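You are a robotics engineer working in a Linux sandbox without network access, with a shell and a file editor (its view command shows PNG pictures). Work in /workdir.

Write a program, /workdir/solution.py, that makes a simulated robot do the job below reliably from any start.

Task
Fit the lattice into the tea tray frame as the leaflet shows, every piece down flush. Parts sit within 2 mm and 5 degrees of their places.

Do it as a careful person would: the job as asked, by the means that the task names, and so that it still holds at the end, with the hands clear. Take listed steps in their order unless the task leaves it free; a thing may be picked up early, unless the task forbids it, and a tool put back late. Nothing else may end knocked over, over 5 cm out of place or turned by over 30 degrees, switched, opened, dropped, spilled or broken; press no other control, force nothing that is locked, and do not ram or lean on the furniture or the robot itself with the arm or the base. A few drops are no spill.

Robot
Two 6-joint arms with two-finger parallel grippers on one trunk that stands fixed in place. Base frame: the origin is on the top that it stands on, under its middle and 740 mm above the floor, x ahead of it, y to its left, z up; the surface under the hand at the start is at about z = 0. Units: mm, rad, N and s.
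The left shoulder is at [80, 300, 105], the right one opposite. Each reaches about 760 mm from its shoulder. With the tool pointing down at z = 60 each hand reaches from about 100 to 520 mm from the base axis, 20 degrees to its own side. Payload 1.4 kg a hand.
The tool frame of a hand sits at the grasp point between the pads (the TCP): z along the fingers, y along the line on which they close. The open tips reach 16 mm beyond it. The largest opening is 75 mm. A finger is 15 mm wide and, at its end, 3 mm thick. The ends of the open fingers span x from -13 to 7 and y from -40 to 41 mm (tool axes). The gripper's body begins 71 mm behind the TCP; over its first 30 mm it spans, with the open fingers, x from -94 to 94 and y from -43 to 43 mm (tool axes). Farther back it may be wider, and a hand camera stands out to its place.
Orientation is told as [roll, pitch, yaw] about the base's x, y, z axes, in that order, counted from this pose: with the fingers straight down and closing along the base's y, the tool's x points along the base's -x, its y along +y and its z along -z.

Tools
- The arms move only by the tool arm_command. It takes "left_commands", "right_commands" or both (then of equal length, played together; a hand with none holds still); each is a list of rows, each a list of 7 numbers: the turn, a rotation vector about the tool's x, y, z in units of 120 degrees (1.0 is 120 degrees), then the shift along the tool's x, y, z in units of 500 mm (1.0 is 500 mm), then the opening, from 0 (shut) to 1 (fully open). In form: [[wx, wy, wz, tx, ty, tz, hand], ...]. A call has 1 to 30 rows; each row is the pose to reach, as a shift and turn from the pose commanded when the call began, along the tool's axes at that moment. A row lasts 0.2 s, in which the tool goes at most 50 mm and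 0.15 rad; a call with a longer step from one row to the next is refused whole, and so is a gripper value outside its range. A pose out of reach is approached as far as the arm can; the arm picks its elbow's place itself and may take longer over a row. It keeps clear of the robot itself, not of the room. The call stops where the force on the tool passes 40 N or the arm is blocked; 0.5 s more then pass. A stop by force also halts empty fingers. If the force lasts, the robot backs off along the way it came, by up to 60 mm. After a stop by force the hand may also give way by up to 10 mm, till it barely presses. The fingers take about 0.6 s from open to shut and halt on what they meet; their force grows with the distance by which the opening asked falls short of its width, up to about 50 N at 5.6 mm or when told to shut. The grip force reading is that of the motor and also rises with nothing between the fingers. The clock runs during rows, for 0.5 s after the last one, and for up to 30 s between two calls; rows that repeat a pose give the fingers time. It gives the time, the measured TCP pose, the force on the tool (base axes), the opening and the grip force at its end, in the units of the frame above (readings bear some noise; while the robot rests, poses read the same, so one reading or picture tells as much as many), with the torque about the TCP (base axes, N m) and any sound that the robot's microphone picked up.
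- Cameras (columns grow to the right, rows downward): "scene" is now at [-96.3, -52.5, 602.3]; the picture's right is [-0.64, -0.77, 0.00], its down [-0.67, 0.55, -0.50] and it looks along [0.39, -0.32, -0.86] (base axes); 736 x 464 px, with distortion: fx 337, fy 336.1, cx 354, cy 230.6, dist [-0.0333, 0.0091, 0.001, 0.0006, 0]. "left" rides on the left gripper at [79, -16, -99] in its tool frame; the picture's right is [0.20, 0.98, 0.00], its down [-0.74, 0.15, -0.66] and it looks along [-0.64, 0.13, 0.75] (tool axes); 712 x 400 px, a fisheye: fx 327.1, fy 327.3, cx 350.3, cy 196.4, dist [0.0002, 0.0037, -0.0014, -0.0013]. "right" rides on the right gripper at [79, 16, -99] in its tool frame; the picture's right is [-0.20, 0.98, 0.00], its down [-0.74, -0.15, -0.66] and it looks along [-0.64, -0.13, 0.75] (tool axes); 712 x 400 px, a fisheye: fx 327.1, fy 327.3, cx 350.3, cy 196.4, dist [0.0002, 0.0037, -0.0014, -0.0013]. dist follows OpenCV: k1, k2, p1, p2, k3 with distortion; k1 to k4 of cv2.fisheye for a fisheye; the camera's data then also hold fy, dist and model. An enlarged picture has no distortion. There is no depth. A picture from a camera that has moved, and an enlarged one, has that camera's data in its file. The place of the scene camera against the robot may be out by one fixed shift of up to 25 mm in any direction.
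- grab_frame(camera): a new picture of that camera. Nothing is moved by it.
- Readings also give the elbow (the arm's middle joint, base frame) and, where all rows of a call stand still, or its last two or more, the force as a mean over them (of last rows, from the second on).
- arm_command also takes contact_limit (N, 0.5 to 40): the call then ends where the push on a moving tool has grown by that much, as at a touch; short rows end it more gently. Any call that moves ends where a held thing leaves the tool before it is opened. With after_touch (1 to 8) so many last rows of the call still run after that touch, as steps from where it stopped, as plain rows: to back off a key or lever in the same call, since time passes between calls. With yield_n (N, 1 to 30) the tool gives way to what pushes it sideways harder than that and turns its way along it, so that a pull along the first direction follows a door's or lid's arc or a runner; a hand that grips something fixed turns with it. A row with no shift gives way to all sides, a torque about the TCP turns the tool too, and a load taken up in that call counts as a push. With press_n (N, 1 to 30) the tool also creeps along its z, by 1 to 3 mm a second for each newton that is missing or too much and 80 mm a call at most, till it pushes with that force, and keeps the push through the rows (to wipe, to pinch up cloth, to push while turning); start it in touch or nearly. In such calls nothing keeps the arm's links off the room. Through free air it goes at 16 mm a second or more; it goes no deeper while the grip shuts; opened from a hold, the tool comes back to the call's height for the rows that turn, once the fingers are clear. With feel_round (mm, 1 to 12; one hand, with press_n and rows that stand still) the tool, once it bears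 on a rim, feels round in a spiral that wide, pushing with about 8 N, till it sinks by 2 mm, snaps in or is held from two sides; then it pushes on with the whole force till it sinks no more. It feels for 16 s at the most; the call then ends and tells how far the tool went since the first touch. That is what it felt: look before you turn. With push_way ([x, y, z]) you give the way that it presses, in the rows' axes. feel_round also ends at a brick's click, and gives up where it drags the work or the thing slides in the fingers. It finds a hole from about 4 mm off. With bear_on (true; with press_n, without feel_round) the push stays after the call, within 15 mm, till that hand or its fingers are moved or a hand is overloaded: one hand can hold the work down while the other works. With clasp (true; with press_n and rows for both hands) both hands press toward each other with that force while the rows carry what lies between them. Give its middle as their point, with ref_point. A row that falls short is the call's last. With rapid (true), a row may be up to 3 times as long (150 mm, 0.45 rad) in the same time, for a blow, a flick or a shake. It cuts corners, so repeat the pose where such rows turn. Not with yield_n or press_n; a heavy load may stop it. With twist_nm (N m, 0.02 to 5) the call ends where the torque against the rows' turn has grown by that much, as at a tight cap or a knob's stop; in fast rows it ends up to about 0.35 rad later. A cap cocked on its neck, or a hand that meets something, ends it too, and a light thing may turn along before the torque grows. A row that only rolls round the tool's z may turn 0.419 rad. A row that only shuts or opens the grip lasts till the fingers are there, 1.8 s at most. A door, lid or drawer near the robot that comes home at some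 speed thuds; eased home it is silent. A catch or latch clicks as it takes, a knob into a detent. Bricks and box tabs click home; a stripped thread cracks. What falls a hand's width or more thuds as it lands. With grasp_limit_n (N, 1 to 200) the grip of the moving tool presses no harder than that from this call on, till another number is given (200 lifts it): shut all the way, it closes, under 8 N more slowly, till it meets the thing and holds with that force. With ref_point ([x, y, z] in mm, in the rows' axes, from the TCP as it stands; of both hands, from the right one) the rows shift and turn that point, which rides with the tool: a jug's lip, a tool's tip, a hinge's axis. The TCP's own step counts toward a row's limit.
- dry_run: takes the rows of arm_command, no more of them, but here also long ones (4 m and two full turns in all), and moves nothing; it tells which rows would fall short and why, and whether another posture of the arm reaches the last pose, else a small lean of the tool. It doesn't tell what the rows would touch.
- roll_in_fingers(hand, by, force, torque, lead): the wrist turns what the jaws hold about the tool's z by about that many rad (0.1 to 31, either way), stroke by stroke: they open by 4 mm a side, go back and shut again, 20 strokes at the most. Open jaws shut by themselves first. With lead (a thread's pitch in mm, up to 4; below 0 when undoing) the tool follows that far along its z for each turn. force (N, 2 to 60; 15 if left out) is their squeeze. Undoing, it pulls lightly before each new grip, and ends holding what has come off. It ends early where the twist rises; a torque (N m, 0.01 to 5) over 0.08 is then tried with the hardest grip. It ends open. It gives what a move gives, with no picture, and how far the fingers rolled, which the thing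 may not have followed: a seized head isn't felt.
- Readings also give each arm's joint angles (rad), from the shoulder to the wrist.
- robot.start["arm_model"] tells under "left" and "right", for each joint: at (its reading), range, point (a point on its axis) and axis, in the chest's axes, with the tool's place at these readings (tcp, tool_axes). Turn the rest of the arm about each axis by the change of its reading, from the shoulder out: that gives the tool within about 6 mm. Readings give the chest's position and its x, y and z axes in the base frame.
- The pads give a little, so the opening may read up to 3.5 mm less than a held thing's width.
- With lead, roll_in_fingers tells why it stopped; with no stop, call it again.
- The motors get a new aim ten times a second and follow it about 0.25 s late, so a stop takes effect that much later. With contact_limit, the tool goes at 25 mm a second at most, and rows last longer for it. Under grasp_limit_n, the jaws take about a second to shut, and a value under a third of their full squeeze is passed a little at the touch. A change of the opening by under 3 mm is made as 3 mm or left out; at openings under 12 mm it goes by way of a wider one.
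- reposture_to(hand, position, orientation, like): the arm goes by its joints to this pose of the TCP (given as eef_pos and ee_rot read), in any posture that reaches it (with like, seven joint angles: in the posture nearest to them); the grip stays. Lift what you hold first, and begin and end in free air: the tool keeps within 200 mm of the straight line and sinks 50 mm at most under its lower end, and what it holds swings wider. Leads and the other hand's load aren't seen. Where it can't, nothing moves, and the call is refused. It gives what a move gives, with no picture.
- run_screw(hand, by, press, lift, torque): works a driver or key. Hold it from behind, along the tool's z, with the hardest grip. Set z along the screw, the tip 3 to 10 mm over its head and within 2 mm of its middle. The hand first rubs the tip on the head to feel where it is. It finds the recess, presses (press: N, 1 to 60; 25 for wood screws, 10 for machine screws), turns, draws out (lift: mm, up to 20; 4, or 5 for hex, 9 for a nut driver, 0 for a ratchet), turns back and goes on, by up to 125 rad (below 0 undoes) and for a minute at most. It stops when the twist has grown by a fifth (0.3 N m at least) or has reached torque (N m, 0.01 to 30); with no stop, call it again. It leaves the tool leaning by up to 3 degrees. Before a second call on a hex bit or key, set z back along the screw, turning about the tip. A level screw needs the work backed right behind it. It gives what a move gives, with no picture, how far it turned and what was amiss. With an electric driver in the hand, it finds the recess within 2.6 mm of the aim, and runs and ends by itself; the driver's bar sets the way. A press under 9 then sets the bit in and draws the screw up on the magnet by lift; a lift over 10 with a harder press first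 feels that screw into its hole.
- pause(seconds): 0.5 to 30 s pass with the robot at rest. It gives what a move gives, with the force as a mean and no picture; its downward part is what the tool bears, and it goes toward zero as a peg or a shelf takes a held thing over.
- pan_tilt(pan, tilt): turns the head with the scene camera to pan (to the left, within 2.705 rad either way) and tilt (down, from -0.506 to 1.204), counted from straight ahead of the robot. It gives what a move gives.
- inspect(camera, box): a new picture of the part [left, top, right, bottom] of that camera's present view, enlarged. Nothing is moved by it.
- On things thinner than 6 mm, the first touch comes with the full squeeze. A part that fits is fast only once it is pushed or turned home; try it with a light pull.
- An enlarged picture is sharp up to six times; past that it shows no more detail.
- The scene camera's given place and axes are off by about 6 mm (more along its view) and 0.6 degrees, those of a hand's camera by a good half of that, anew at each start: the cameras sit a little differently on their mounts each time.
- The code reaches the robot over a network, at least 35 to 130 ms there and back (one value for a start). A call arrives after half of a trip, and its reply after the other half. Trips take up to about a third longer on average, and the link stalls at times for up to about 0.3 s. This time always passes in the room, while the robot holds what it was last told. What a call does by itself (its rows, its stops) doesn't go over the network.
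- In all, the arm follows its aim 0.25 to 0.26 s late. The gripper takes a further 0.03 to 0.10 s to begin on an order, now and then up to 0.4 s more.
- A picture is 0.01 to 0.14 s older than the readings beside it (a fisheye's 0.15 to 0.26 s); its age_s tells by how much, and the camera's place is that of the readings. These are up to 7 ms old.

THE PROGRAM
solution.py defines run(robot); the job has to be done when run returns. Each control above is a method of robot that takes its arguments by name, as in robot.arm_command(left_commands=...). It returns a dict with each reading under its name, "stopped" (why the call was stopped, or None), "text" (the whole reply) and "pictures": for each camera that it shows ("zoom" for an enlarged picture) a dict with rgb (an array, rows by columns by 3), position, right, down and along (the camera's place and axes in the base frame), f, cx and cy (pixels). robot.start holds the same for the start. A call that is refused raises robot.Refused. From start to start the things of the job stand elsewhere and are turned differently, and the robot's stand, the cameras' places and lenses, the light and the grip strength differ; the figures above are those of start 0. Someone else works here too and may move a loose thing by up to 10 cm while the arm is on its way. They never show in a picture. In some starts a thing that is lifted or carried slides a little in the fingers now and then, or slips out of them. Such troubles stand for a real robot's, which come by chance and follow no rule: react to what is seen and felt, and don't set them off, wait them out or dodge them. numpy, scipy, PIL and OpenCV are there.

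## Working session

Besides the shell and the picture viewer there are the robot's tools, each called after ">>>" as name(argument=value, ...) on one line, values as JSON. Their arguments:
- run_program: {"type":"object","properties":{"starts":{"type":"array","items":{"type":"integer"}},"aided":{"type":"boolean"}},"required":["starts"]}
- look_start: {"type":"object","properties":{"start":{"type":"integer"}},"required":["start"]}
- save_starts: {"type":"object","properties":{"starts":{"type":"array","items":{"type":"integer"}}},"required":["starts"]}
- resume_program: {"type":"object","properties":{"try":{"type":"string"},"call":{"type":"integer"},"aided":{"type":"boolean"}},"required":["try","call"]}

Start 0 reads:
t: 0.0
left_eef_pos: [397.0, 296.9, 113.7]
left_ee_rot: [-0.003, 0.025, 0.0]
left_force: [-0.6, 0.1, -0.1]
left_torque: [-0.01, 0.01, 0.03]
left_grip_width: 75.0
left_finger_force: 0.1
left_joint angles: [0.007, 0.449, 0.0, 1.321, 1.395, 1.567, 0.005]
left_elbow: [194.8, 299.1, 342.9]
right_eef_pos: [187.6, -627.9, 120.0]
right_ee_rot: [-0.012, 0.002, -0.003]
right_force: [0.0, 0.0, 0.7]
right_torque: [0.01, 0.02, -0.02]
right_grip_width: 75.0
right_finger_force: 0.2
right_joint angles: [-1.086, 0.37, 0.0, 1.405, 1.356, 1.578, -1.082]
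right_elbow: [114.1, -402.0, 351.0]
chest position: [-0.0, 0.0, 105.0]
chest axes: [[1.0, 0.0, 0.0], [0.0, 1.0, 0.0], [0.0, 0.0, 1.0]]
head pan, tilt: [-0.689, 1.042]
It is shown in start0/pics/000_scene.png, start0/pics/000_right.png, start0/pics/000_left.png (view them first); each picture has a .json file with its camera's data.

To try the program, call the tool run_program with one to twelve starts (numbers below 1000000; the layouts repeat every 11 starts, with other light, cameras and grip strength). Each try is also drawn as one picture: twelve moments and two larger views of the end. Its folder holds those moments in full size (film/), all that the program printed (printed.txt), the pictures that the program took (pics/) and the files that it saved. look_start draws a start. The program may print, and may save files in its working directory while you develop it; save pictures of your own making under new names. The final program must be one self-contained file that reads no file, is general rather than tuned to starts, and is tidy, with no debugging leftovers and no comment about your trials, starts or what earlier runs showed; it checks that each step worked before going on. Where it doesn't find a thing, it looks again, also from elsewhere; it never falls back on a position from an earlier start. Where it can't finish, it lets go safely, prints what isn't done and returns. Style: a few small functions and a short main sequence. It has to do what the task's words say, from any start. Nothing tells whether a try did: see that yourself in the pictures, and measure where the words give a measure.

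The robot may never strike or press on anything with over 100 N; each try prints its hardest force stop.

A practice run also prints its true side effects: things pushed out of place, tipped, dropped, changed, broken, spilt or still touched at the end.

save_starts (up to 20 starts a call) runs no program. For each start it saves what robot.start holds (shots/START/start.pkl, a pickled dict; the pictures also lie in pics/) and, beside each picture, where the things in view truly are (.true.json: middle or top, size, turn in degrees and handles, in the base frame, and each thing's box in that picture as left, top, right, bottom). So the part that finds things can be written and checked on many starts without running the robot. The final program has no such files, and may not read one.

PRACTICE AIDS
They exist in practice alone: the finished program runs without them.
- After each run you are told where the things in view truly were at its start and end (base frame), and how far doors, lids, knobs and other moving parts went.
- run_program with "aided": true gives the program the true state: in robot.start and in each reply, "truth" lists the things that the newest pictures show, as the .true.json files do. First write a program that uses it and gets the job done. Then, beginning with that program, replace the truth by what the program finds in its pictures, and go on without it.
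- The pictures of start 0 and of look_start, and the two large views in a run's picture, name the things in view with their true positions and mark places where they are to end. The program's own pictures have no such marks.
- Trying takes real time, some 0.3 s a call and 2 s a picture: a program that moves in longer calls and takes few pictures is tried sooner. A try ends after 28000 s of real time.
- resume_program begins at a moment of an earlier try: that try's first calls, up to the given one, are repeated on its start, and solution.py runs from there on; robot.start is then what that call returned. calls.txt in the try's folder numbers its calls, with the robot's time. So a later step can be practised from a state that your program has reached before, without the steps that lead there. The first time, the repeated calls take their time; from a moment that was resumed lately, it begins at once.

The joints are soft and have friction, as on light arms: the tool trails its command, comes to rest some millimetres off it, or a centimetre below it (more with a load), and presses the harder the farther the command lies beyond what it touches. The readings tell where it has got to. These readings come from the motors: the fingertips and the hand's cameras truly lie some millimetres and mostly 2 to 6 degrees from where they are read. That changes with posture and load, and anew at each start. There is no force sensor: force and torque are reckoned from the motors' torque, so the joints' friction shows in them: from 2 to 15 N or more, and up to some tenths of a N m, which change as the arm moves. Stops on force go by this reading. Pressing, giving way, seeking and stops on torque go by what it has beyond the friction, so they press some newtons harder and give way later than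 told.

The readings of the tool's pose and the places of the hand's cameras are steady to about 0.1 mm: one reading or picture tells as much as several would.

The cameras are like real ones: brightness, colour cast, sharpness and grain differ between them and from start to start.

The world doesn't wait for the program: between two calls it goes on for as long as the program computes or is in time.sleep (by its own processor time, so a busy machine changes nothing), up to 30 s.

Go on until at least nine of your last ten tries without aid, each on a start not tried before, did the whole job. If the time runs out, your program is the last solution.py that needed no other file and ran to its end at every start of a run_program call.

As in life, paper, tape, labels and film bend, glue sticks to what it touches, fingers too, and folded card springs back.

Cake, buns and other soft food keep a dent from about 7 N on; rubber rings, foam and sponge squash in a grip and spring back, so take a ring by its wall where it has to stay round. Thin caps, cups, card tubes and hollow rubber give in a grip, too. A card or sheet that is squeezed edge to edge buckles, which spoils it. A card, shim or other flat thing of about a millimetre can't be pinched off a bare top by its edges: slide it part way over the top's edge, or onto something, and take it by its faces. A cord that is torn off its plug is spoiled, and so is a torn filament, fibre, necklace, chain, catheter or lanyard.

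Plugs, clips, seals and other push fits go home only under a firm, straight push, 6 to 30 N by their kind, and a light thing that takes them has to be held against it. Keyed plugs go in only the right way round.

```bash
cd /workdir; ls -laR . | head -50; for f in start0/pics/*.json; do echo $f; cat $f; echo; done; nproc; python3 -c "import cv2, scipy, numpy; print(cv2.__version__, scipy.__version__, numpy.__version__)"
```

```text
.:
total 16
drwxr-xr-x  4 agent agent 4096 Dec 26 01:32 .
drwxr-xr-x 22 root  root  4096 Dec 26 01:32 ..
drwxr-xr-x  2 agent agent 4096 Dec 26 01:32 pics
drwxr-xr-x  3 agent agent 4096 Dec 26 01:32 start0

./pics:
total 8
drwxr-xr-x 2 agent agent 4096 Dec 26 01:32 .
drwxr-xr-x 4 agent agent 4096 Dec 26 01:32 ..

./start0:
total 12
drwxr-xr-x 3 agent agent 4096 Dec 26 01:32 .
drwxr-xr-x 4 agent agent 4096 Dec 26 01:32 ..
drwxr-xr-x 2 agent agent 4096 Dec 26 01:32 pics

./start0/pics:
total 1300
drwxr-xr-x 2 agent agent   4096 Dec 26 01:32 .
drwxr-xr-x 3 agent agent   4096 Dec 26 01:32 ..
-rw-r--r-- 1 agent agent    272 Jan  1  1970 000_left.json
-rw-r--r-- 1 agent agent 347197 Jan  1  1970 000_left.png
-rw-r--r-- 1 agent agent    274 Jan  1  1970 000_right.json
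-rw-r--r-- 1 agent agent 380999 Jan  1  1970 000_right.png
-rw-r--r-- 1 agent agent    272 Jan  1  1970 000_scene.json
-rw-r--r-- 1 agent agent 574554 Jan  1  1970 000_scene.png
start0/pics/000_left.json
{"position": [320.1, 281.0, 215.7], "right": [-0.2007, 0.9797, 0.0013], "down": [0.7546, 0.1538, 0.6379], "along": [0.6246, 0.1289, -0.7702], "f": 327.1, "cx": 350.3, "cy": 196.4, "fy": 327.3, "dist": [0.0002, 0.0037, -0.0014, -0.0013], "model": "fisheye", "age_s": 0.222}
start0/pics/000_right.json
{"position": [109.8, -609.4, 220.3], "right": [0.2069, 0.9783, -0.0125], "down": [0.739, -0.1479, 0.6572], "along": [0.6412, -0.1452, -0.7536], "f": 327.1, "cx": 350.3, "cy": 196.4, "fy": 327.3, "dist": [0.0002, 0.0037, -0.0014, -0.0013], "model": "fisheye", "age_s": 0.202}
start0/pics/000_scene.json
{"position": [-96.3, -52.5, 602.3], "right": [-0.6357, -0.7719, 0.0], "down": [-0.6666, 0.549, -0.5042], "along": [0.3892, -0.3205, -0.8636], "f": 337.0, "cx": 354.0, "cy": 230.6, "fy": 336.1, "dist": [-0.0333, 0.0091, 0.001, 0.0006, 0], "model": "radial", "age_s": 0.082}
2
4.12.0 1.16.1 2.3.5
```

View /workdir/start0/pics/000_scene.png

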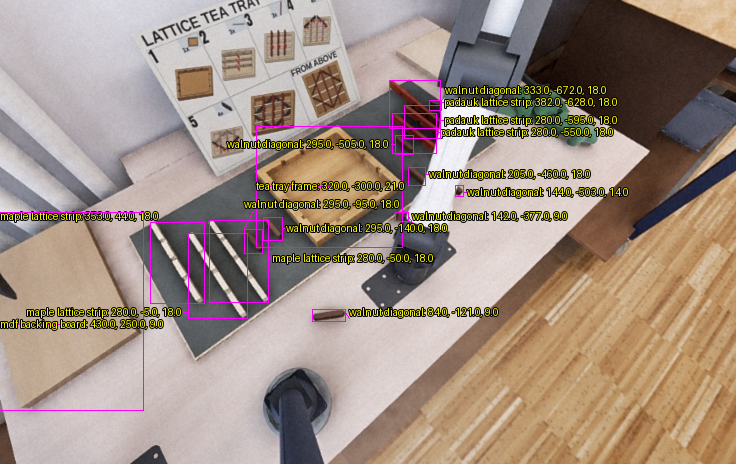

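View /workdir/start0/pics/000_right.png

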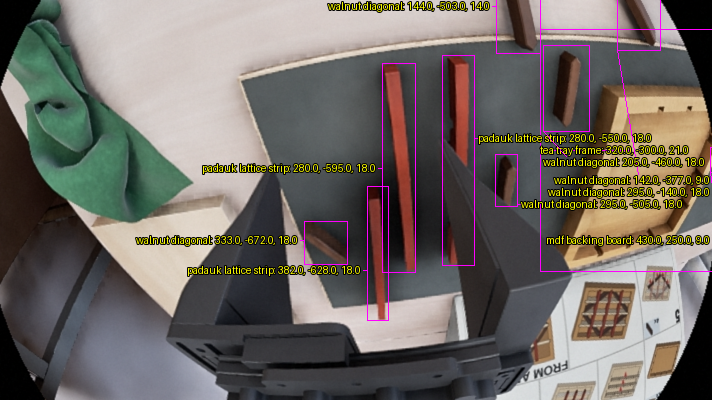

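View /workdir/start0/pics/000_left.png

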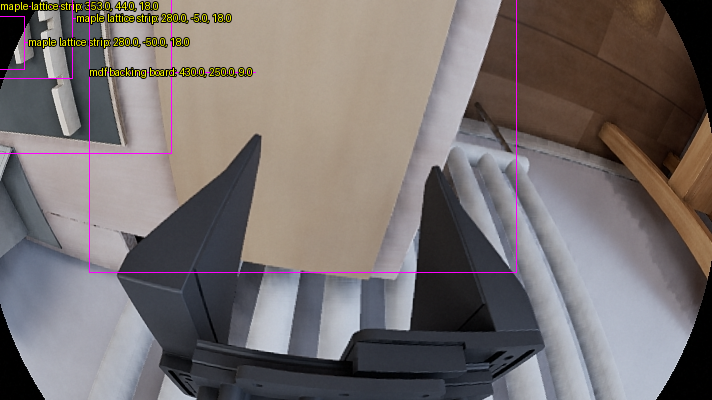

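>>> save_starts(starts=[0,1,2,3,4,5,6,7,8,9,10])

```text
shots/0: start.pkl, pics/000_scene.true.json, pics/000_right.true.json, pics/000_left.true.json
shots/1: start.pkl, pics/000_scene.true.json, pics/000_right.true.json, pics/000_left.true.json
shots/2: start.pkl, pics/000_scene.true.json, pics/000_right.true.json, pics/000_left.true.json
shots/3: start.pkl, pics/000_scene.true.json, pics/000_right.true.json, pics/000_left.true.json
shots/4: start.pkl, pics/000_scene.true.json, pics/000_right.true.json, pics/000_left.true.json
shots/5: start.pkl, pics/000_scene.true.json, pics/000_right.true.json, pics/000_left.true.json
shots/6: start.pkl, pics/000_scene.true.json, pics/000_right.true.json, pics/000_left.true.json
shots/7: start.pkl, pics/000_scene.true.json, pics/000_right.true.json, pics/000_left.true.json
shots/8: start.pkl, pics/000_scene.true.json, pics/000_right.true.json, pics/000_left.true.json
shots/9: start.pkl, pics/000_scene.true.json, pics/000_right.true.json, pics/000_left.true.json
shots/10: start.pkl, pics/000_scene.true.json, pics/000_right.true.json, pics/000_left.true.json
```

>>> look_start(start=1)

```text
t: 0.0
left_eef_pos: [397.5, 296.6, 113.8]
left_ee_rot: [-0.003, 0.021, 0.0]
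left_force: [-0.2, -0.5, 0.3]
left_torque: [0.0, 0.0, 0.0]
left_grip_width: 75.0
left_finger_force: 0.0
left_joint angles: [0.007, 0.449, 0.0, 1.323, 1.393, 1.567, 0.007]
left_elbow: [194.0, 298.9, 342.9]
right_eef_pos: [398.1, -297.3, 120.6]
right_ee_rot: [0.002, 0.028, -0.005]
right_force: [-1.1, 0.7, -0.1]
right_torque: [-0.04, -0.01, -0.01]
right_grip_width: 75.0
right_finger_force: 0.0
right_joint angles: [0.005, 0.461, 0.0, 1.279, 1.431, 1.569, 0.01]
right_elbow: [197.1, -298.8, 342.2]
chest position: [-0.2, 0.0, 104.9]
chest axes: [[1.0, 0.0, 0.0], [0.0, 1.0, 0.0], [0.0, 0.0, 1.0]]
head pan, tilt: [-0.545, 1.082]
pictures: runs/002_start1/pics/000_scene.png, runs/002_start1/pics/000_right.png, runs/002_start1/pics/000_left.png
```

```bash
cd /workdir; ls -R shots/0 runs; cat shots/0/pics/000_scene.true.json; echo; python3 -c "
import pickle
s=pickle.load(open('shots/0/start.pkl','rb'))
for k,v in s.items():
    if k=='pictures':
        for c,p in v.items(): print(c,{kk:(vv if kk!='rgb' else vv.shape) for kk,vv in p.items()})
    else: print(k,repr(v))
"
```

```text
runs:
002_start1

runs/002_start1:
pics

runs/002_start1/pics:
000_left.json
000_left.png
000_right.json
000_right.png
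000_scene.json
000_scene.png

shots/0:
pics
start.pkl

shots/0/pics:
000_left.json
000_left.png
000_left.true.json
000_right.json
000_right.png
000_right.true.json
000_scene.json
000_scene.png
000_scene.true.json
{"time_s": 0.0, "things": [{"name": "tea tray frame", "centre": [320.0, -300.0, 21.0], "size": [227.0, 227.0, 23.0], "yaw": -90.0, "tilt": 0, "foot_top_z": [9.0, 32.0], "box": [256, 126, 402, 247]}, {"name": "maple lattice strip", "centre": [353.0, 44.0, 18.0], "size": [206.0, 9.0, 18.0], "yaw": -180.0, "tilt": 0, "foot_top_z": [9.0, 27.0], "box": [150, 222, 204, 303]}, {"name": "maple lattice strip", "centre": [280.0, -5.0, 18.0], "size": [206.0, 9.0, 18.0], "yaw": 0.0, "tilt": 0, "foot_top_z": [9.0, 27.0], "box": [188, 233, 247, 318]}, {"name": "maple lattice strip", "centre": [280.0, -50.0, 18.0], "size": [206.0, 9.0, 18.0], "yaw": 0.0, "tilt": 0, "foot_top_z": [9.0, 27.0], "box": [209, 220, 268, 302]}, {"name": "padauk lattice strip", "centre": [280.0, -550.0, 18.0], "size": [206.0, 9.0, 18.0], "yaw": 0.0, "tilt": 0, "foot_top_z": [9.0, 27.0], "box": [392, 113, 436, 153]}, {"name": "padauk lattice strip", "centre": [280.0, -595.0, 18.0], "size": [206.0, 9.0, 18.0], "yaw": 0.0, "tilt": 0, "foot_top_z": [9.0, 27.0], "box": [404, 105, 440, 138]}, {"name": "padauk lattice strip", "centre": [382.0, -628.0, 18.0], "size": [206.0, 9.0, 18.0], "yaw": 176.0, "tilt": 0, "foot_top_z": [9.0, 27.0], "box": [389, 80, 440, 128]}, {"name": "walnut diagonal", "centre": [84.0, -121.0, 9.0], "size": [58.0, 9.0, 18.0], "yaw": -121.0, "tilt": 0, "foot_top_z": [0.0, 18.0], "box": [312, 309, 345, 321]}, {"name": "walnut diagonal", "centre": [142.0, -377.0, 9.0], "size": [58.0, 9.0, 18.0], "yaw": 45.0, "tilt": 129, "foot_top_z": [-1.0, 18.0], "box": [395, 212, 408, 221]}, {"name":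 "walnut diagonal", "centre": [144.0, -503.0, 14.0], "size": [58.0, 9.0, 18.0], "yaw": -172.0, "tilt": 11, "foot_top_z": [0.0, 28.0], "box": [455, 185, 463, 196]}, {"name": "walnut diagonal", "centre": [205.0, -460.0, 18.0], "size": [58.0, 9.0, 18.0], "yaw": 0.0, "tilt": 0, "foot_top_z": [9.0, 27.0], "box": [408, 167, 425, 185]}, {"name": "walnut diagonal", "centre": [295.0, -95.0, 18.0], "size": [58.0, 9.0, 18.0], "yaw": 0.0, "tilt": 0, "foot_top_z": [9.0, 27.0], "box": [244, 229, 262, 253]}, {"name": "walnut diagonal", "centre": [295.0, -140.0, 18.0], "size": [58.0, 9.0, 18.0], "yaw": 0.0, "tilt": 0, "foot_top_z": [9.0, 27.0], "box": [263, 217, 282, 240]}, {"name": "walnut diagonal", "centre": [295.0, -505.0, 18.0], "size": [58.0, 9.0, 18.0], "yaw": 0.0, "tilt": 0, "foot_top_z": [9.0, 27.0], "box": [395, 135, 413, 154]}, {"name": "walnut diagonal", "centre": [333.0, -672.0, 18.0], "size": [58.0, 9.0, 18.0], "yaw": -151.0, "tilt": 0, "foot_top_z": [9.0, 27.0], "box": [429, 100, 441, 110]}, {"name": "mdf backing board", "centre": [430.0, 250.0, 9.0], "size": [190.0, 320.0, 18.0], "yaw": -90.0, "tilt": 0, "foot_top_z": [0.0, 18.0], "box": [-12, 212, 143, 410]}]}
stopped None
text 't: 0.0\nleft_eef_pos: [397.0, 296.9, 113.7]\nleft_ee_rot: [-0.003, 0.025, 0.0]\nleft_force: [-0.6, 0.1, -0.1]\nleft_torque: [-0.01, 0.01, 0.03]\nleft_grip_width: 75.0\nleft_finger_force: 0.1\nleft_joint angles: [0.007, 0.449, 0.0, 1.321, 1.395, 1.567, 0.005]\nleft_elbow: [194.8, 299.1, 342.9]\nright_eef_pos: [187.6, -627.9, 120.0]\nright_ee_rot: [-0.012, 0.002, -0.003]\nright_force: [0.0, 0.0, 0.7]\nright_torque: [0.01, 0.02, -0.02]\nright_grip_width: 75.0\nright_finger_force: 0.2\nright_joint angles: [-1.086, 0.37, 0.0, 1.405, 1.356, 1.578, -1.082]\nright_elbow: [114.1, -402.0, 351.0]\nchest position: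 [-0.0, 0.0, 105.0]\nchest axes: [[1.0, 0.0, 0.0], [0.0, 1.0, 0.0], [0.0, 0.0, 1.0]]\nhead pan, tilt: [-0.689, 1.042]'
t 0.0
left_eef_pos [397.0, 296.9, 113.7]
left_ee_rot [-0.003, 0.025, 0.0]
left_force [-0.6, 0.1, -0.1]
left_torque [-0.01, 0.01, 0.03]
left_grip_width 75.0
left_finger_force 0.1
left_joint angles [0.007, 0.449, 0.0, 1.321, 1.395, 1.567, 0.005]
left_elbow [194.8, 299.1, 342.9]
right_eef_pos [187.6, -627.9, 120.0]
right_ee_rot [-0.012, 0.002, -0.003]
right_force [0.0, 0.0, 0.7]
right_torque [0.01, 0.02, -0.02]
right_grip_width 75.0
right_finger_force 0.2
right_joint angles [-1.086, 0.37, 0.0, 1.405, 1.356, 1.578, -1.082]
right_elbow [114.1, -402.0, 351.0]
chest position [-0.0, 0.0, 105.0]
chest axes [[1.0, 0.0, 0.0], [0.0, 1.0, 0.0], [0.0, 0.0, 1.0]]
head pan, tilt [-0.689, 1.042]
scene {'position': array([-96.3, -52.5, 602.3]), 'right': array([-0.6357, -0.7719,  0.    ]), 'down': array([-0.6666,  0.549 , -0.5042]), 'along': array([ 0.3892, -0.3205, -0.8636]), 'f': 337.0, 'cx': 354.0, 'cy': 230.6, 'fy': 336.1, 'dist': array([-0.0333,  0.0091,  0.001 ,  0.0006,  0.    ]), 'model': 'radial', 'age_s': 0.082, 'rgb': (464, 736, 3)}
right {'position': array([ 109.8, -609.4,  220.3]), 'right': array([ 0.2069,  0.9783, -0.0125]), 'down': array([ 0.739 , -0.1479,  0.6572]), 'along': array([ 0.6412, -0.1452, -0.7536]), 'f': 327.1, 'cx': 350.3, 'cy': 196.4, 'fy': 327.3, 'dist': array([ 0.0002,  0.0037, -0.0014, -0.0013]), 'model': 'fisheye', 'age_s': 0.202, 'rgb': (400, 712, 3)}
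left {'position': array([320.1, 281. , 215.7]), 'right': array([-0.2007,  0.9797,  0.0013]), 'down': array([0.7546, 0.1538, 0.6379]), 'along': array([ 0.6246,  0.1289, -0.7702]), 'f': 327.1, 'cx': 350.3, 'cy': 196.4, 'fy': 327.3, 'dist': array([ 0.0002,  0.0037, -0.0014, -0.0013]), 'model': 'fisheye', 'age_s': 0.222, 'rgb': (400, 712, 3)}
arm_model {'left': {'at': [0.00663, 0.44942, 0.0, 1.32156, 1.39452, 1.56678, 0.00576], 'range': [[-2.58309, 3.01942], [-1.53589, 2.05949], [0.0, 0.0], [0.03491, 3.05433], [-1.53589, 1.53589], [0.03491, 3.10669], [-2.05949, 2.05949]], 'point': [[60.0, 300.0, -40.9], [80.0, 299.8, 0.0], [80.0, 299.8, 0.0], [194.7, 299.1, 237.8], [446.7, 297.4, 247.9], [484.4, 297.2, 173.0], [444.1, 297.3, 138.6]], 'axis': [[0.0, 0.0, -1.0], [0.0065, 1.0, 0.0], [0.0, 0.0, 0.0], [0.0065, 1.0, 0.0], [0.0065, 1.0, 0.0], [0.9997, -0.0065, -0.0239], [0.0239, 0.0039, 0.9997]], 'slides': [False, False, False, False, False, False, False], 'tcp': [397.0, 296.9, 8.7], 'tool_axes': [[-0.9997, 0.0008, 0.0239], [0.0008, 1.0, -0.0039], [-0.0239, -0.0039, -0.9997]]}, 'right': {'at': [-1.08559, 0.37036, 0.0, 1.40412, 1.35664, 1.57778, -1.0828], 'range': [[-2.58309, 3.01942], [-1.53589, 2.05949], [0.0, 0.0], [0.03491, 3.05433], [-1.53589, 1.53589], [0.03491, 3.10669], [-2.05949, 2.05949]], 'point': [[60.0, -300.0, -40.9], [69.4, -317.7, 0.0], [69.4, -317.7, 0.0], [113.9, -402.2, 246.1], [231.5, -625.2, 255.4], [250.3, -660.8, 181.8], [231.8, -626.3, 146.1]], 'axis': [[0.0, 0.0, 1.0], [0.8845, 0.4664, 0.0], [0.0, 0.0, 0.0], [0.8845, 0.4664, 0.0], [0.8845, 0.4664, 0.0], [-0.4664, 0.8845, -0.0104], [-0.0012, -0.0125, -0.9999]], 'slides': [False, False, False, False, False, False, False], 'tcp': [187.6, -627.8, 15.1], 'tool_axes': [[-1.0, 0.0028, 0.0012], [0.0028, 0.9999, -0.0125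], [-0.0012, -0.0125, -0.9999]]}}
```

View /workdir/runs/002_start1/pics/000_scene.png

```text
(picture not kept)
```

View /workdir/runs/002_start1/pics/000_right.png

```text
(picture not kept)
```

```bash
cd /workdir; python3 -c "
import json,pickle
for s in range(11):
    st=pickle.load(open(f'shots/{s}/start.pkl','rb'))
    print('== start',s, st['left_eef_pos'], st['right_eef_pos'], st['head pan, tilt'], st['scene']['position'] if 'scene' in st else st['pictures']['scene']['position'], st['chest position'])
    seen={}
    for c in ['scene','right','left']:
        for t in json.load(open(f'shots/{s}/pics/000_{c}.true.json'))['things']:
            seen[(t['name'],tuple(t['centre']))]=t
    for k,t in sorted(seen.items()):
        print('  ',t['name'],t['centre'],t['size'],t['yaw'],t['tilt'],t['foot_top_z'], {a:b for a,b in t.items() if a not in ('name','centre','size','yaw','tilt','foot_top_z','box')})
"
python3 -c "
import cv2,numpy as np
ims=[cv2.imread(f'/workdir/shots/{s}/pics/000_scene.png') for s in range(11)]
ims.append(ims[0]*0)
for k in range(3):
    a=ims[4*k:4*k+4]
    cv2.imwrite(f'/workdir/pics/m{k}.png',np.vstack([np.hstack(a[:2]),np.hstack(a[2:])]))
"
```

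```text
== start 0 [397.0, 296.9, 113.7] [187.6, -627.9, 120.0] [-0.689, 1.042] [-96.3 -52.5 602.3] [-0.0, 0.0, 105.0]
   maple lattice strip [280.0, -50.0, 18.0] [206.0, 9.0, 18.0] 0.0 0 [9.0, 27.0] {}
   maple lattice strip [280.0, -5.0, 18.0] [206.0, 9.0, 18.0] 0.0 0 [9.0, 27.0] {}
   maple lattice strip [353.0, 44.0, 18.0] [206.0, 9.0, 18.0] -180.0 0 [9.0, 27.0] {}
   mdf backing board [430.0, 250.0, 9.0] [190.0, 320.0, 18.0] -90.0 0 [0.0, 18.0] {}
   padauk lattice strip [280.0, -595.0, 18.0] [206.0, 9.0, 18.0] 0.0 0 [9.0, 27.0] {}
   padauk lattice strip [280.0, -550.0, 18.0] [206.0, 9.0, 18.0] 0.0 0 [9.0, 27.0] {}
   padauk lattice strip [382.0, -628.0, 18.0] [206.0, 9.0, 18.0] 176.0 0 [9.0, 27.0] {}
   tea tray frame [320.0, -300.0, 21.0] [227.0, 227.0, 23.0] -90.0 0 [9.0, 32.0] {}
   walnut diagonal [84.0, -121.0, 9.0] [58.0, 9.0, 18.0] -121.0 0 [0.0, 18.0] {}
   walnut diagonal [142.0, -377.0, 9.0] [58.0, 9.0, 18.0] 45.0 129 [-1.0, 18.0] {}
   walnut diagonal [144.0, -503.0, 14.0] [58.0, 9.0, 18.0] -172.0 11 [0.0, 28.0] {}
   walnut diagonal [205.0, -460.0, 18.0] [58.0, 9.0, 18.0] 0.0 0 [9.0, 27.0] {}
   walnut diagonal [295.0, -505.0, 18.0] [58.0, 9.0, 18.0] 0.0 0 [9.0, 27.0] {}
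   walnut diagonal [295.0, -140.0, 18.0] [58.0, 9.0, 18.0] 0.0 0 [9.0, 27.0] {}
   walnut diagonal [295.0, -95.0, 18.0] [58.0, 9.0, 18.0] 0.0 0 [9.0, 27.0] {}
   walnut diagonal [333.0, -672.0, 18.0] [58.0, 9.0, 18.0] -151.0 0 [9.0, 27.0] {}
== start 1 [397.5, 296.6, 113.8] [398.1, -297.3, 120.6] [-0.545, 1.082] [-92.5 -40.9 599.1] [-0.2, 0.0, 104.9]
   maple lattice strip [280.0, -50.0, 18.0] [206.0, 9.0, 18.0] 0.0 0 [9.0, 27.0] {}
   maple lattice strip [280.0, -5.0, 18.0] [206.0, 9.0, 18.0] 0.0 0 [9.0, 27.0] {}
   maple lattice strip [280.0, 40.0, 18.0] [206.0, 9.0, 18.0] 0.0 0 [9.0, 27.0] {}
   mdf backing board [430.0, 250.0, 9.0] [190.0, 320.0, 18.0] -90.0 0 [0.0, 18.0] {}
   padauk lattice strip [280.0, -640.0, 18.0] [206.0, 9.0, 18.0] 0.0 0 [9.0, 27.0] {}
   padauk lattice strip [280.0, -550.0, 18.0] [206.0, 9.0, 18.0] 0.0 0 [9.0, 27.0] {}
   padauk lattice strip [365.0, -590.0, 18.0] [206.0, 9.0, 18.0] -9.0 0 [9.0, 27.0] {}
   tea tray frame [320.0, -300.0, 21.0] [227.0, 227.0, 23.0] -90.0 0 [9.0, 32.0] {}
   walnut diagonal [145.0, -93.0, 14.0] [58.0, 9.0, 18.0] -30.0 12 [-1.0, 29.0] {}
   walnut diagonal [151.0, -178.0, 15.0] [58.0, 9.0, 18.0] -161.0 14 [-1.0, 31.0] {}
   walnut diagonal [166.0, -503.0, 18.0] [58.0, 9.0, 18.0] 8.0 0 [9.0, 27.0] {}
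   walnut diagonal [259.0, -503.0, 18.0] [58.0, 9.0, 18.0] 23.0 0 [9.0, 27.0] {}
   walnut diagonal [295.0, -460.0, 18.0] [58.0, 9.0, 18.0] 0.0 0 [9.0, 27.0] {}
   walnut diagonal [295.0, -140.0, 18.0] [58.0, 9.0, 18.0] 0.0 0 [9.0, 27.0] {}
   walnut diagonal [295.0, -95.0, 18.0] [58.0, 9.0, 18.0] 0.0 0 [9.0, 27.0] {}
   walnut diagonal [353.0, -714.0, 10.0] [58.0, 9.0, 18.0] -122.0 97 [-1.0, 22.0] {}
== start 2 [398.1, 297.1, 114.1] [397.8, -297.4, 121.4] [-0.482, 0.998] [-83.4 -40.1 605.9] [0.1, -0.1, 105.0]
   maple lattice strip [280.0, -5.0, 18.0] [206.0, 9.0, 18.0] 0.0 0 [9.0, 27.0] {}
   maple lattice strip [323.0, -48.0, 18.0] [206.0, 9.0, 18.0] -4.0 0 [9.0, 27.0] {}
   maple lattice strip [361.0, 42.0, 18.0] [206.0, 9.0, 18.0] -176.0 0 [9.0, 27.0] {}
   mdf backing board [430.0, 250.0, 9.0] [190.0, 320.0, 18.0] -90.0 0 [0.0, 18.0] {}
   padauk lattice strip [280.0, -595.0, 18.0] [206.0, 9.0, 18.0] 0.0 0 [9.0, 27.0] {}
   padauk lattice strip [304.0, -692.0, 18.0] [206.0, 9.0, 18.0] -162.0 0 [9.0, 27.0] {}
   padauk lattice strip [344.0, -570.0, 18.0] [206.0, 9.0, 18.0] 1.0 0 [9.0, 27.0] {}
   tea tray frame [320.0, -300.0, 21.0] [227.0, 227.0, 23.0] -90.0 0 [9.0, 32.0] {}
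   walnut diagonal [70.0, -472.0, 9.0] [58.0, 9.0, 18.0] -135.0 0 [0.0, 18.0] {}
   walnut diagonal [148.0, -209.0, 10.0] [58.0, 9.0, 18.0] -50.0 100 [-1.0, 20.0] {}
   walnut diagonal [155.0, -110.0, 16.0] [58.0, 9.0, 18.0] 3.0 15 [0.0, 32.0] {}
   walnut diagonal [182.0, -469.0, 18.0] [58.0, 9.0, 18.0] -53.0 0 [9.0, 27.0] {}
   walnut diagonal [295.0, -505.0, 18.0] [58.0, 9.0, 18.0] 0.0 0 [9.0, 27.0] {}
   walnut diagonal [295.0, -460.0, 18.0] [58.0, 9.0, 18.0] 0.0 0 [9.0, 27.0] {}
   walnut diagonal [295.0, -140.0, 18.0] [58.0, 9.0, 18.0] 0.0 0 [9.0, 27.0] {}
   walnut diagonal [295.0, -95.0, 18.0] [58.0, 9.0, 18.0] 0.0 0 [9.0, 27.0] {}
== start 3 [397.1, 296.6, 113.9] [397.7, -296.7, 121.2] [-0.426, 1.038] [-84.6 -34.2 602.5] [0.1, -0.0, 105.0]
   lattice tray job board [320.0, -300.0, 5.0] [800.0, 310.0, 9.0] -90.0 0 [0.0, 9.0] {}
   maple lattice strip [280.0, -50.0, 18.0] [206.0, 9.0, 18.0] 0.0 0 [9.0, 27.0] {}
   maple lattice strip [280.0, -5.0, 18.0] [206.0, 9.0, 18.0] 0.0 0 [9.0, 27.0] {}
   maple lattice strip [360.0, 40.0, 18.0] [206.0, 9.0, 18.0] -178.0 0 [9.0, 27.0] {}
   mdf backing board [430.0, 250.0, 9.0] [190.0, 320.0, 18.0] -90.0 0 [0.0, 18.0] {}
   padauk lattice strip [280.0, -640.0, 18.0] [206.0, 9.0, 18.0] 0.0 0 [9.0, 27.0] {}
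   padauk lattice strip [280.0, -595.0, 18.0] [206.0, 9.0, 18.0] 0.0 0 [9.0, 27.0] {}
   padauk lattice strip [280.0, -550.0, 18.0] [206.0, 9.0, 18.0] 0.0 0 [9.0, 27.0] {}
   tea tray frame [320.0, -300.0, 21.0] [227.0, 227.0, 23.0] -90.0 0 [9.0, 32.0] {}
   walnut diagonal [91.0, -83.0, 9.0] [58.0, 9.0, 18.0] 132.0 0 [0.0, 18.0] {}
   walnut diagonal [169.0, -469.0, 18.0] [58.0, 9.0, 18.0] 179.0 0 [9.0, 27.0] {}
   walnut diagonal [205.0, -505.0, 18.0] [58.0, 9.0, 18.0] 0.0 0 [9.0, 27.0] {}
   walnut diagonal [287.0, -684.0, 18.0] [58.0, 9.0, 18.0] 12.0 0 [9.0, 27.0] {}
   walnut diagonal [295.0, -460.0, 18.0] [58.0, 9.0, 18.0] 0.0 0 [9.0, 27.0] {}
   walnut diagonal [295.0, -140.0, 18.0] [58.0, 9.0, 18.0] 0.0 0 [9.0, 27.0] {}
   walnut diagonal [295.0, -95.0, 18.0] [58.0, 9.0, 18.0] 0.0 0 [9.0, 27.0] {}
== start 4 [397.5, 297.2, 106.3] [186.6, -628.0, 120.0] [-0.372, 1.051] [-83.9 -29.7 601.5] [0.1, -0.2, 104.9]
   maple lattice strip [280.0, -50.0, 18.0] [206.0, 9.0, 18.0] 0.0 0 [9.0, 27.0] {}
   maple lattice strip [280.0, -5.0, 18.0] [206.0, 9.0, 18.0] 0.0 0 [9.0, 27.0] {}
   maple lattice strip [280.0, 40.0, 18.0] [206.0, 9.0, 18.0] 0.0 0 [9.0, 27.0] {}
   mdf backing board [430.0, 250.0, 9.0] [190.0, 320.0, 18.0] -90.0 0 [0.0, 18.0] {}
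   padauk lattice strip [280.0, -640.0, 18.0] [206.0, 9.0, 18.0] 0.0 0 [9.0, 27.0] {}
   padauk lattice strip [320.0, -683.0, 18.0] [206.0, 9.0, 18.0] 176.0 0 [9.0, 27.0] {}
   padauk lattice strip [333.0, -582.0, 18.0] [206.0, 9.0, 18.0] 179.0 0 [9.0, 27.0] {}
   tea tray frame [320.0, -300.0, 21.0] [227.0, 227.0, 23.0] -90.0 0 [9.0, 32.0] {}
   walnut diagonal [95.0, -126.0, 9.0] [58.0, 9.0, 18.0] -26.0 0 [0.0, 18.0] {}
   walnut diagonal [109.0, -467.0, 9.0] [58.0, 9.0, 18.0] 48.0 0 [0.0, 18.0] {}
   walnut diagonal [203.0, -457.0, 18.0] [58.0, 9.0, 18.0] -82.0 0 [9.0, 27.0] {}
   walnut diagonal [205.0, -505.0, 18.0] [58.0, 9.0, 18.0] 0.0 0 [9.0, 27.0] {}
   walnut diagonal [295.0, -460.0, 18.0] [58.0, 9.0, 18.0] 0.0 0 [9.0, 27.0] {}
   walnut diagonal [295.0, -140.0, 18.0] [58.0, 9.0, 18.0] 0.0 0 [9.0, 27.0] {}
   walnut diagonal [295.0, -95.0, 18.0] [58.0, 9.0, 18.0] 0.0 0 [9.0, 27.0] {}
   walnut diagonal [309.0, -531.0, 18.0] [58.0, 9.0, 18.0] 115.0 0 [9.0, 27.0] {}
== start 5 [397.3, 296.5, 111.2] [397.1, -296.8, 120.9] [-0.555, 1.096] [-94.1 -40.8 598. ] [-0.0, -0.3, 105.0]
   maple lattice strip [280.0, -50.0, 18.0] [206.0, 9.0, 18.0] 0.0 0 [9.0, 27.0] {}
   maple lattice strip [280.0, -5.0, 18.0] [206.0, 9.0, 18.0] 0.0 0 [9.0, 27.0] {}
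   maple lattice strip [280.0, 40.0, 18.0] [206.0, 9.0, 18.0] 0.0 0 [9.0, 27.0] {}
   mdf backing board [430.0, 250.0, 9.0] [190.0, 320.0, 18.0] -90.0 0 [0.0, 18.0] {}
   padauk lattice strip [280.0, -550.0, 18.0] [206.0, 9.0, 18.0] 0.0 0 [9.0, 27.0] {}
   padauk lattice strip [357.0, -685.0, 18.0] [206.0, 9.0, 18.0] 172.0 0 [9.0, 27.0] {}
   padauk lattice strip [374.0, -592.0, 18.0] [206.0, 9.0, 18.0] 11.0 0 [9.0, 27.0] {}
   tea tray frame [320.0, -300.0, 21.0] [227.0, 227.0, 23.0] -90.0 0 [9.0, 32.0] {}
   walnut diagonal [100.0, -509.0, 9.0] [58.0, 9.0, 18.0] -60.0 0 [0.0, 18.0] {}
   walnut diagonal [106.0, -186.0, 9.0] [58.0, 9.0, 18.0] -99.0 0 [0.0, 18.0] {}
   walnut diagonal [156.0, -115.0, 9.0] [58.0, 9.0, 18.0] 86.0 0 [0.0, 18.0] {}
   walnut diagonal [205.0, -505.0, 18.0] [58.0, 9.0, 18.0] 0.0 0 [9.0, 27.0] {}
   walnut diagonal [291.0, -432.0, 18.0] [58.0, 9.0, 18.0] -2.0 0 [9.0, 27.0] {}
   walnut diagonal [295.0, -505.0, 18.0] [58.0, 9.0, 18.0] 0.0 0 [9.0, 27.0] {}
   walnut diagonal [295.0, -140.0, 18.0] [58.0, 9.0, 18.0] 0.0 0 [9.0, 27.0] {}
   walnut diagonal [295.0, -95.0, 18.0] [58.0, 9.0, 18.0] 0.0 0 [9.0, 27.0] {}
== start 6 [397.0, 296.9, 118.1] [158.4, -541.4, 124.4] [-0.489, 1.087] [-90.8 -36.8 598.7] [0.0, -0.1, 105.0]Traceback (most recent call last):
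  File "<string>", line 11, in <module>
    print('  ',t['name'],t['centre'],t['size'],t['yaw'],t['tilt'],t['foot_top_z'], {a:b for a,b in t.items() if a not in ('name','centre','size','yaw','tilt','foot_top_z','box')})
                                     ~^^^^^^^^
KeyError: 'size'
```

View /workdir/pics/m0.png

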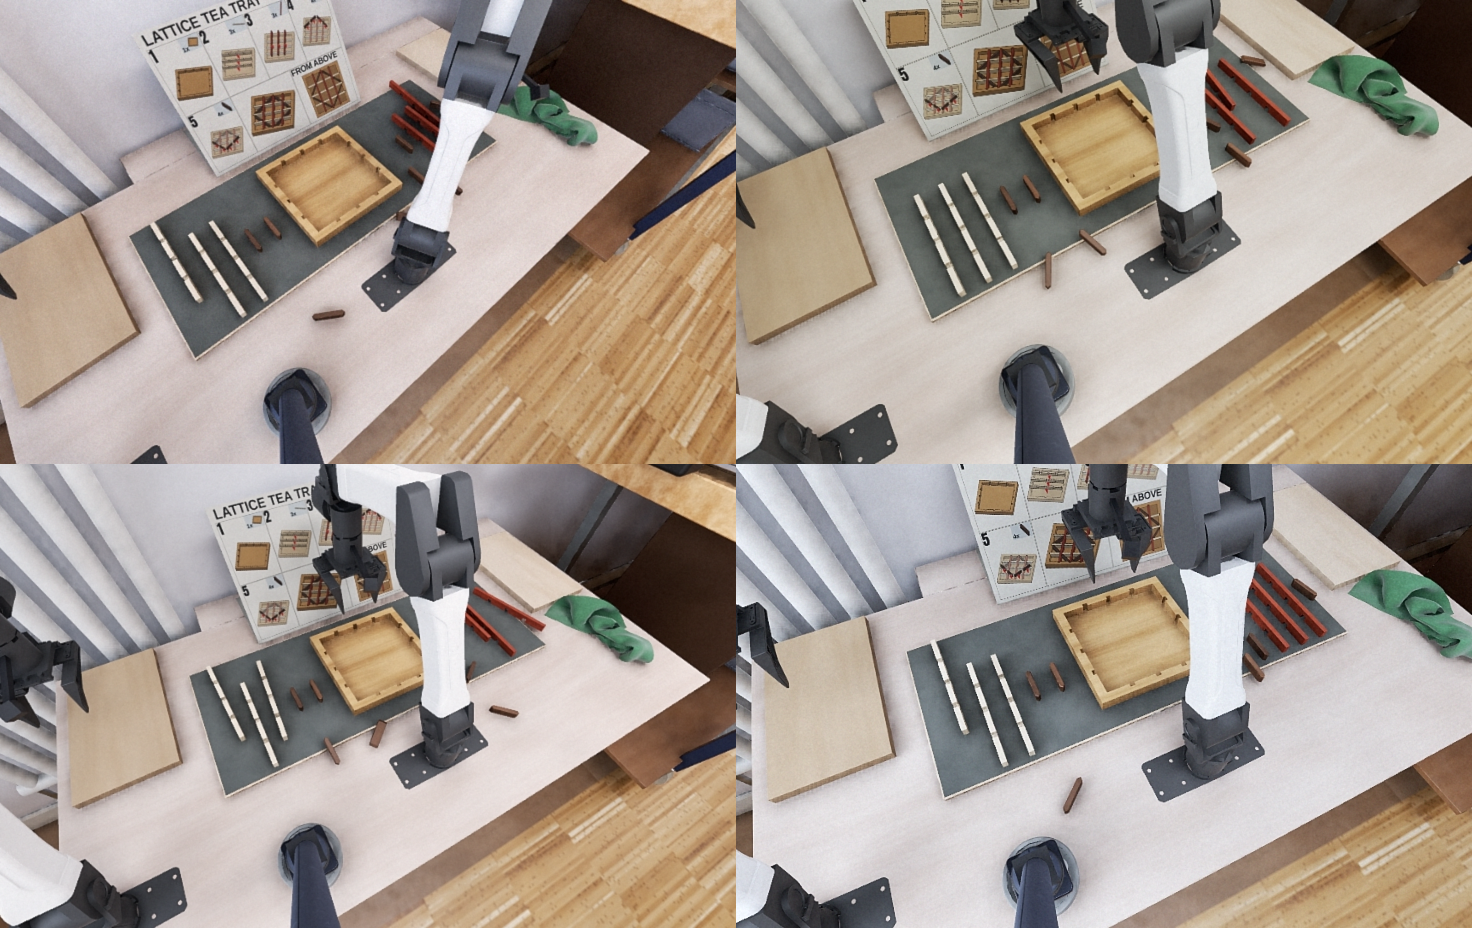

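```bash
cd /workdir; python3 -c "
import json,pickle
for s in range(6,11):
    st=pickle.load(open(f'shots/{s}/start.pkl','rb'))
    print('== start',s, st['left_eef_pos'], st['right_eef_pos'], st['head pan, tilt'],st['pictures']['scene']['position'], st['chest position'])
    seen={}
    for c in ['scene','right','left']:
        for t in json.load(open(f'shots/{s}/pics/000_{c}.true.json'))['things']:
            seen[(t['name'],tuple(t.get('centre',[0])))]=t
    for k,t in sorted(seen.items()):
        print('  ',[v for a,v in t.items() if a!='box'])
"

```

```text
== start 6 [397.0, 296.9, 118.1] [158.4, -541.4, 124.4] [-0.489, 1.087] [-90.8 -36.8 598.7] [0.0, -0.1, 105.0]
   ['buffing cloth', [128.0, -859.0, 20.0], [[251.0, -781.0, 1.0], [10.0, -873.0, 25.0], [16.0, -883.0, 1.0], [269.0, -846.0, 13.0]], 68.0, [[16.0, -883.0, 1.0], [123.0, -880.0, 1.0], [251.0, -781.0, 1.0], [109.0, -914.0, 22.0]], 0.2]
   ['maple lattice strip', [280.0, -50.0, 18.0], [206.0, 9.0, 18.0], 0.0, 0, [9.0, 27.0]]
   ['maple lattice strip', [280.0, -5.0, 18.0], [206.0, 9.0, 18.0], 0.0, 0, [9.0, 27.0]]
   ['maple lattice strip', [280.0, 40.0, 18.0], [206.0, 9.0, 18.0], 0.0, 0, [9.0, 27.0]]
   ['mdf backing board', [430.0, 250.0, 9.0], [190.0, 320.0, 18.0], -90.0, 0, [0.0, 18.0]]
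   ['padauk lattice strip', [280.0, -640.0, 18.0], [206.0, 9.0, 18.0], 0.0, 0, [9.0, 27.0]]
   ['padauk lattice strip', [280.0, -550.0, 18.0], [206.0, 9.0, 18.0], 0.0, 0, [9.0, 27.0]]
   ['padauk lattice strip', [374.0, -598.0, 18.0], [206.0, 9.0, 18.0], 4.0, 0, [9.0, 27.0]]
   ['tea tray frame', [320.0, -300.0, 21.0], [227.0, 227.0, 23.0], -90.0, 0, [9.0, 32.0]]
   ['walnut diagonal', [67.0, -463.0, 9.0], [58.0, 9.0, 18.0], 166.0, 0, [0.0, 18.0]]
   ['walnut diagonal', [94.0, -159.0, 9.0], [58.0, 9.0, 18.0], 16.0, 0, [0.0, 18.0]]
   ['walnut diagonal', [142.0, -110.0, 14.0], [58.0, 9.0, 18.0], 16.0, 11, [0.0, 28.0]]
   ['walnut diagonal', [220.0, -482.0, 18.0], [58.0, 9.0, 18.0], -130.0, 0, [9.0, 27.0]]
   ['walnut diagonal', [295.0, -460.0, 18.0], [58.0, 9.0, 18.0], 0.0, 0, [9.0, 27.0]]
   ['walnut diagonal', [295.0, -140.0, 18.0], [58.0, 9.0, 18.0], 0.0, 0, [9.0, 27.0]]
   ['walnut diagonal', [295.0, -95.0, 18.0], [58.0, 9.0, 18.0], 0.0, 0, [9.0, 27.0]]
== start 7 [397.3, 297.4, 113.8] [398.0, -296.8, 120.8] [-0.691, 0.904] [-87.3 -60.2 614.4] [0.2, -0.1, 105.1]
   ['maple lattice strip', [280.0, -50.0, 18.0], [206.0, 9.0, 18.0], 0.0, 0, [9.0, 27.0]]
   ['maple lattice strip', [280.0, -5.0, 18.0], [206.0, 9.0, 18.0], 0.0, 0, [9.0, 27.0]]
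   ['maple lattice strip', [280.0, 40.0, 18.0], [206.0, 9.0, 18.0], 0.0, 0, [9.0, 27.0]]
   ['mdf backing board', [430.0, 250.0, 9.0], [190.0, 320.0, 18.0], -90.0, 0, [0.0, 18.0]]
   ['padauk lattice strip', [280.0, -640.0, 18.0], [206.0, 9.0, 18.0], 0.0, 0, [9.0, 27.0]]
   ['padauk lattice strip', [280.0, -595.0, 18.0], [206.0, 9.0, 18.0], 0.0, 0, [9.0, 27.0]]
   ['padauk lattice strip', [323.0, -532.0, 18.0], [206.0, 9.0, 18.0], -177.0, 0, [9.0, 27.0]]
   ['tea tray frame', [320.0, -300.0, 21.0], [227.0, 227.0, 23.0], -90.0, 0, [9.0, 32.0]]
   ['walnut diagonal', [76.0, -477.0, 9.0], [58.0, 9.0, 18.0], 84.0, 0, [0.0, 18.0]]
   ['walnut diagonal', [142.0, -149.0, 13.0], [58.0, 9.0, 18.0], -141.0, 18, [-1.0, 28.0]]
   ['walnut diagonal', [205.0, -460.0, 18.0], [58.0, 9.0, 18.0], 0.0, 0, [9.0, 27.0]]
   ['walnut diagonal', [205.0, -95.0, 18.0], [58.0, 9.0, 18.0], 0.0, 0, [9.0, 27.0]]
   ['walnut diagonal', [295.0, -505.0, 18.0], [58.0, 9.0, 18.0], 0.0, 0, [9.0, 27.0]]
   ['walnut diagonal', [295.0, -140.0, 18.0], [58.0, 9.0, 18.0], 0.0, 0, [9.0, 27.0]]
   ['walnut diagonal', [295.0, -95.0, 18.0], [58.0, 9.0, 18.0], 0.0, 0, [9.0, 27.0]]
   ['walnut diagonal', [347.0, -713.0, 5.0], [58.0, 9.0, 18.0], -8.0, 90, [0.0, 9.0]]
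== start 8 [396.7, 296.8, 110.1] [398.8, -296.8, 118.6] [-0.792, 1.115] [-106.9  -53.9  596.4] [-0.2, -0.1, 105.0]
   ['maple lattice strip', [280.0, -5.0, 18.0], [206.0, 9.0, 18.0], 0.0, 0, [9.0, 27.0]]
   ['maple lattice strip', [280.0, 40.0, 18.0], [206.0, 9.0, 18.0], 0.0, 0, [9.0, 27.0]]
   ['maple lattice strip', [390.0, -40.0, 18.0], [206.0, 9.0, 18.0], -177.0, 0, [9.0, 27.0]]
   ['mdf backing board', [430.0, 250.0, 9.0], [190.0, 320.0, 18.0], -90.0, 0, [0.0, 18.0]]
   ['padauk lattice strip', [280.0, -640.0, 18.0], [206.0, 9.0, 18.0], 0.0, 0, [9.0, 27.0]]
   ['padauk lattice strip', [280.0, -595.0, 18.0], [206.0, 9.0, 18.0], 0.0, 0, [9.0, 27.0]]
   ['padauk lattice strip', [283.0, -567.0, 18.0], [206.0, 9.0, 18.0], 178.0, 0, [9.0, 27.0]]
   ['tea tray frame', [320.0, -300.0, 21.0], [227.0, 227.0, 23.0], -90.0, 0, [9.0, 32.0]]
   ['walnut diagonal', [110.0, -485.0, 9.0], [58.0, 9.0, 18.0], 72.0, 0, [0.0, 18.0]]
   ['walnut diagonal', [112.0, -108.0, 9.0], [58.0, 9.0, 18.0], -9.0, 0, [0.0, 18.0]]
   ['walnut diagonal', [130.0, -176.0, 9.0], [58.0, 9.0, 18.0], 51.0, 0, [0.0, 18.0]]
   ['walnut diagonal', [218.0, -473.0, 18.0], [58.0, 9.0, 18.0], 170.0, 0, [9.0, 27.0]]
   ['walnut diagonal', [295.0, -505.0, 18.0], [58.0, 9.0, 18.0], 0.0, 0, [9.0, 27.0]]
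   ['walnut diagonal', [295.0, -460.0, 18.0], [58.0, 9.0, 18.0], 0.0, 0, [9.0, 27.0]]
   ['walnut diagonal', [295.0, -140.0, 18.0], [58.0, 9.0, 18.0], 0.0, 0, [9.0, 27.0]]
   ['walnut diagonal', [295.0, -95.0, 18.0], [58.0, 9.0, 18.0], 0.0, 0, [9.0, 27.0]]
== start 9 [396.8, 297.1, 107.6] [398.3, -297.3, 118.7] [-0.518, 1.11] [-93.9 -37.8 596.8] [-0.0, 0.0, 105.1]
   ['maple lattice strip', [280.0, -5.0, 18.0], [206.0, 9.0, 18.0], 0.0, 0, [9.0, 27.0]]
   ['maple lattice strip', [323.0, 17.0, 18.0], [206.0, 9.0, 18.0], -180.0, 0, [9.0, 27.0]]
   ['maple lattice strip', [365.0, -49.0, 18.0], [206.0, 9.0, 18.0], -177.0, 0, [9.0, 27.0]]
   ['mdf backing board', [430.0, 250.0, 9.0], [190.0, 320.0, 18.0], -90.0, 0, [0.0, 18.0]]
   ['padauk lattice strip', [280.0, -640.0, 18.0], [206.0, 9.0, 18.0], 0.0, 0, [9.0, 27.0]]
   ['padauk lattice strip', [280.0, -595.0, 18.0], [206.0, 9.0, 18.0], 0.0, 0, [9.0, 27.0]]
   ['padauk lattice strip', [280.0, -550.0, 18.0], [206.0, 9.0, 18.0], 0.0, 0, [9.0, 27.0]]
   ['tea tray frame', [320.0, -300.0, 21.0], [227.0, 227.0, 23.0], -90.0, 0, [9.0, 32.0]]
   ['walnut diagonal', [80.0, -473.0, 9.0], [58.0, 9.0, 18.0], -105.0, 0, [0.0, 18.0]]
   ['walnut diagonal', [145.0, -296.0, 14.0], [58.0, 9.0, 18.0], -26.0, 12, [-1.0, 29.0]]
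   ['walnut diagonal', [205.0, -460.0, 18.0], [58.0, 9.0, 18.0], 0.0, 0, [9.0, 27.0]]
   ['walnut diagonal', [205.0, -95.0, 18.0], [58.0, 9.0, 18.0], 0.0, 0, [9.0, 27.0]]
   ['walnut diagonal', [277.0, -712.0, 5.0], [58.0, 9.0, 18.0], -6.0, 90, [0.0, 9.0]]
   ['walnut diagonal', [295.0, -460.0, 18.0], [58.0, 9.0, 18.0], 0.0, 0, [9.0, 27.0]]
   ['walnut diagonal', [295.0, -140.0, 18.0], [58.0, 9.0, 18.0], 0.0, 0, [9.0, 27.0]]
   ['walnut diagonal', [295.0, -95.0, 18.0], [58.0, 9.0, 18.0], 0.0, 0, [9.0, 27.0]]
== start 10 [397.6, 296.7, 102.1] [397.7, -296.9, 120.6] [-0.396, 1.103] [-89.2 -29.6 597.4] [0.1, -0.1, 105.0]
   ['maple lattice strip', [280.0, -50.0, 18.0], [206.0, 9.0, 18.0], 0.0, 0, [9.0, 27.0]]
   ['maple lattice strip', [280.0, -5.0, 18.0], [206.0, 9.0, 18.0], 0.0, 0, [9.0, 27.0]]
   ['maple lattice strip', [280.0, 40.0, 18.0], [206.0, 9.0, 18.0], 0.0, 0, [9.0, 27.0]]
   ['mdf backing board', [430.0, 250.0, 9.0], [190.0, 320.0, 18.0], -90.0, 0, [0.0, 18.0]]
   ['padauk lattice strip', [280.0, -640.0, 18.0], [206.0, 9.0, 18.0], 0.0, 0, [9.0, 27.0]]
   ['padauk lattice strip', [280.0, -595.0, 18.0], [206.0, 9.0, 18.0], 0.0, 0, [9.0, 27.0]]
   ['padauk lattice strip', [280.0, -550.0, 18.0], [206.0, 9.0, 18.0], 0.0, 0, [9.0, 27.0]]
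   ['tea tray frame', [320.0, -300.0, 21.0], [227.0, 227.0, 23.0], -90.0, 0, [9.0, 32.0]]
   ['walnut diagonal', [80.0, -468.0, 9.0], [58.0, 9.0, 18.0], -166.0, 0, [0.0, 18.0]]
   ['walnut diagonal', [152.0, -300.0, 5.0], [58.0, 9.0, 18.0], -96.0, 90, [0.0, 9.0]]
   ['walnut diagonal', [168.0, -108.0, 18.0], [58.0, 9.0, 18.0], -81.0, 0, [9.0, 27.0]]
   ['walnut diagonal', [233.0, -477.0, 18.0], [58.0, 9.0, 18.0], 92.0, 0, [9.0, 27.0]]
   ['walnut diagonal', [285.0, -716.0, 5.0], [58.0, 9.0, 18.0], -5.0, 90, [0.0, 9.0]]
   ['walnut diagonal', [295.0, -460.0, 18.0], [58.0, 9.0, 18.0], 0.0, 0, [9.0, 27.0]]
   ['walnut diagonal', [295.0, -140.0, 18.0], [58.0, 9.0, 18.0], 0.0, 0, [9.0, 27.0]]
   ['walnut diagonal', [295.0, -95.0, 18.0], [58.0, 9.0, 18.0], 0.0, 0, [9.0, 27.0]]
```

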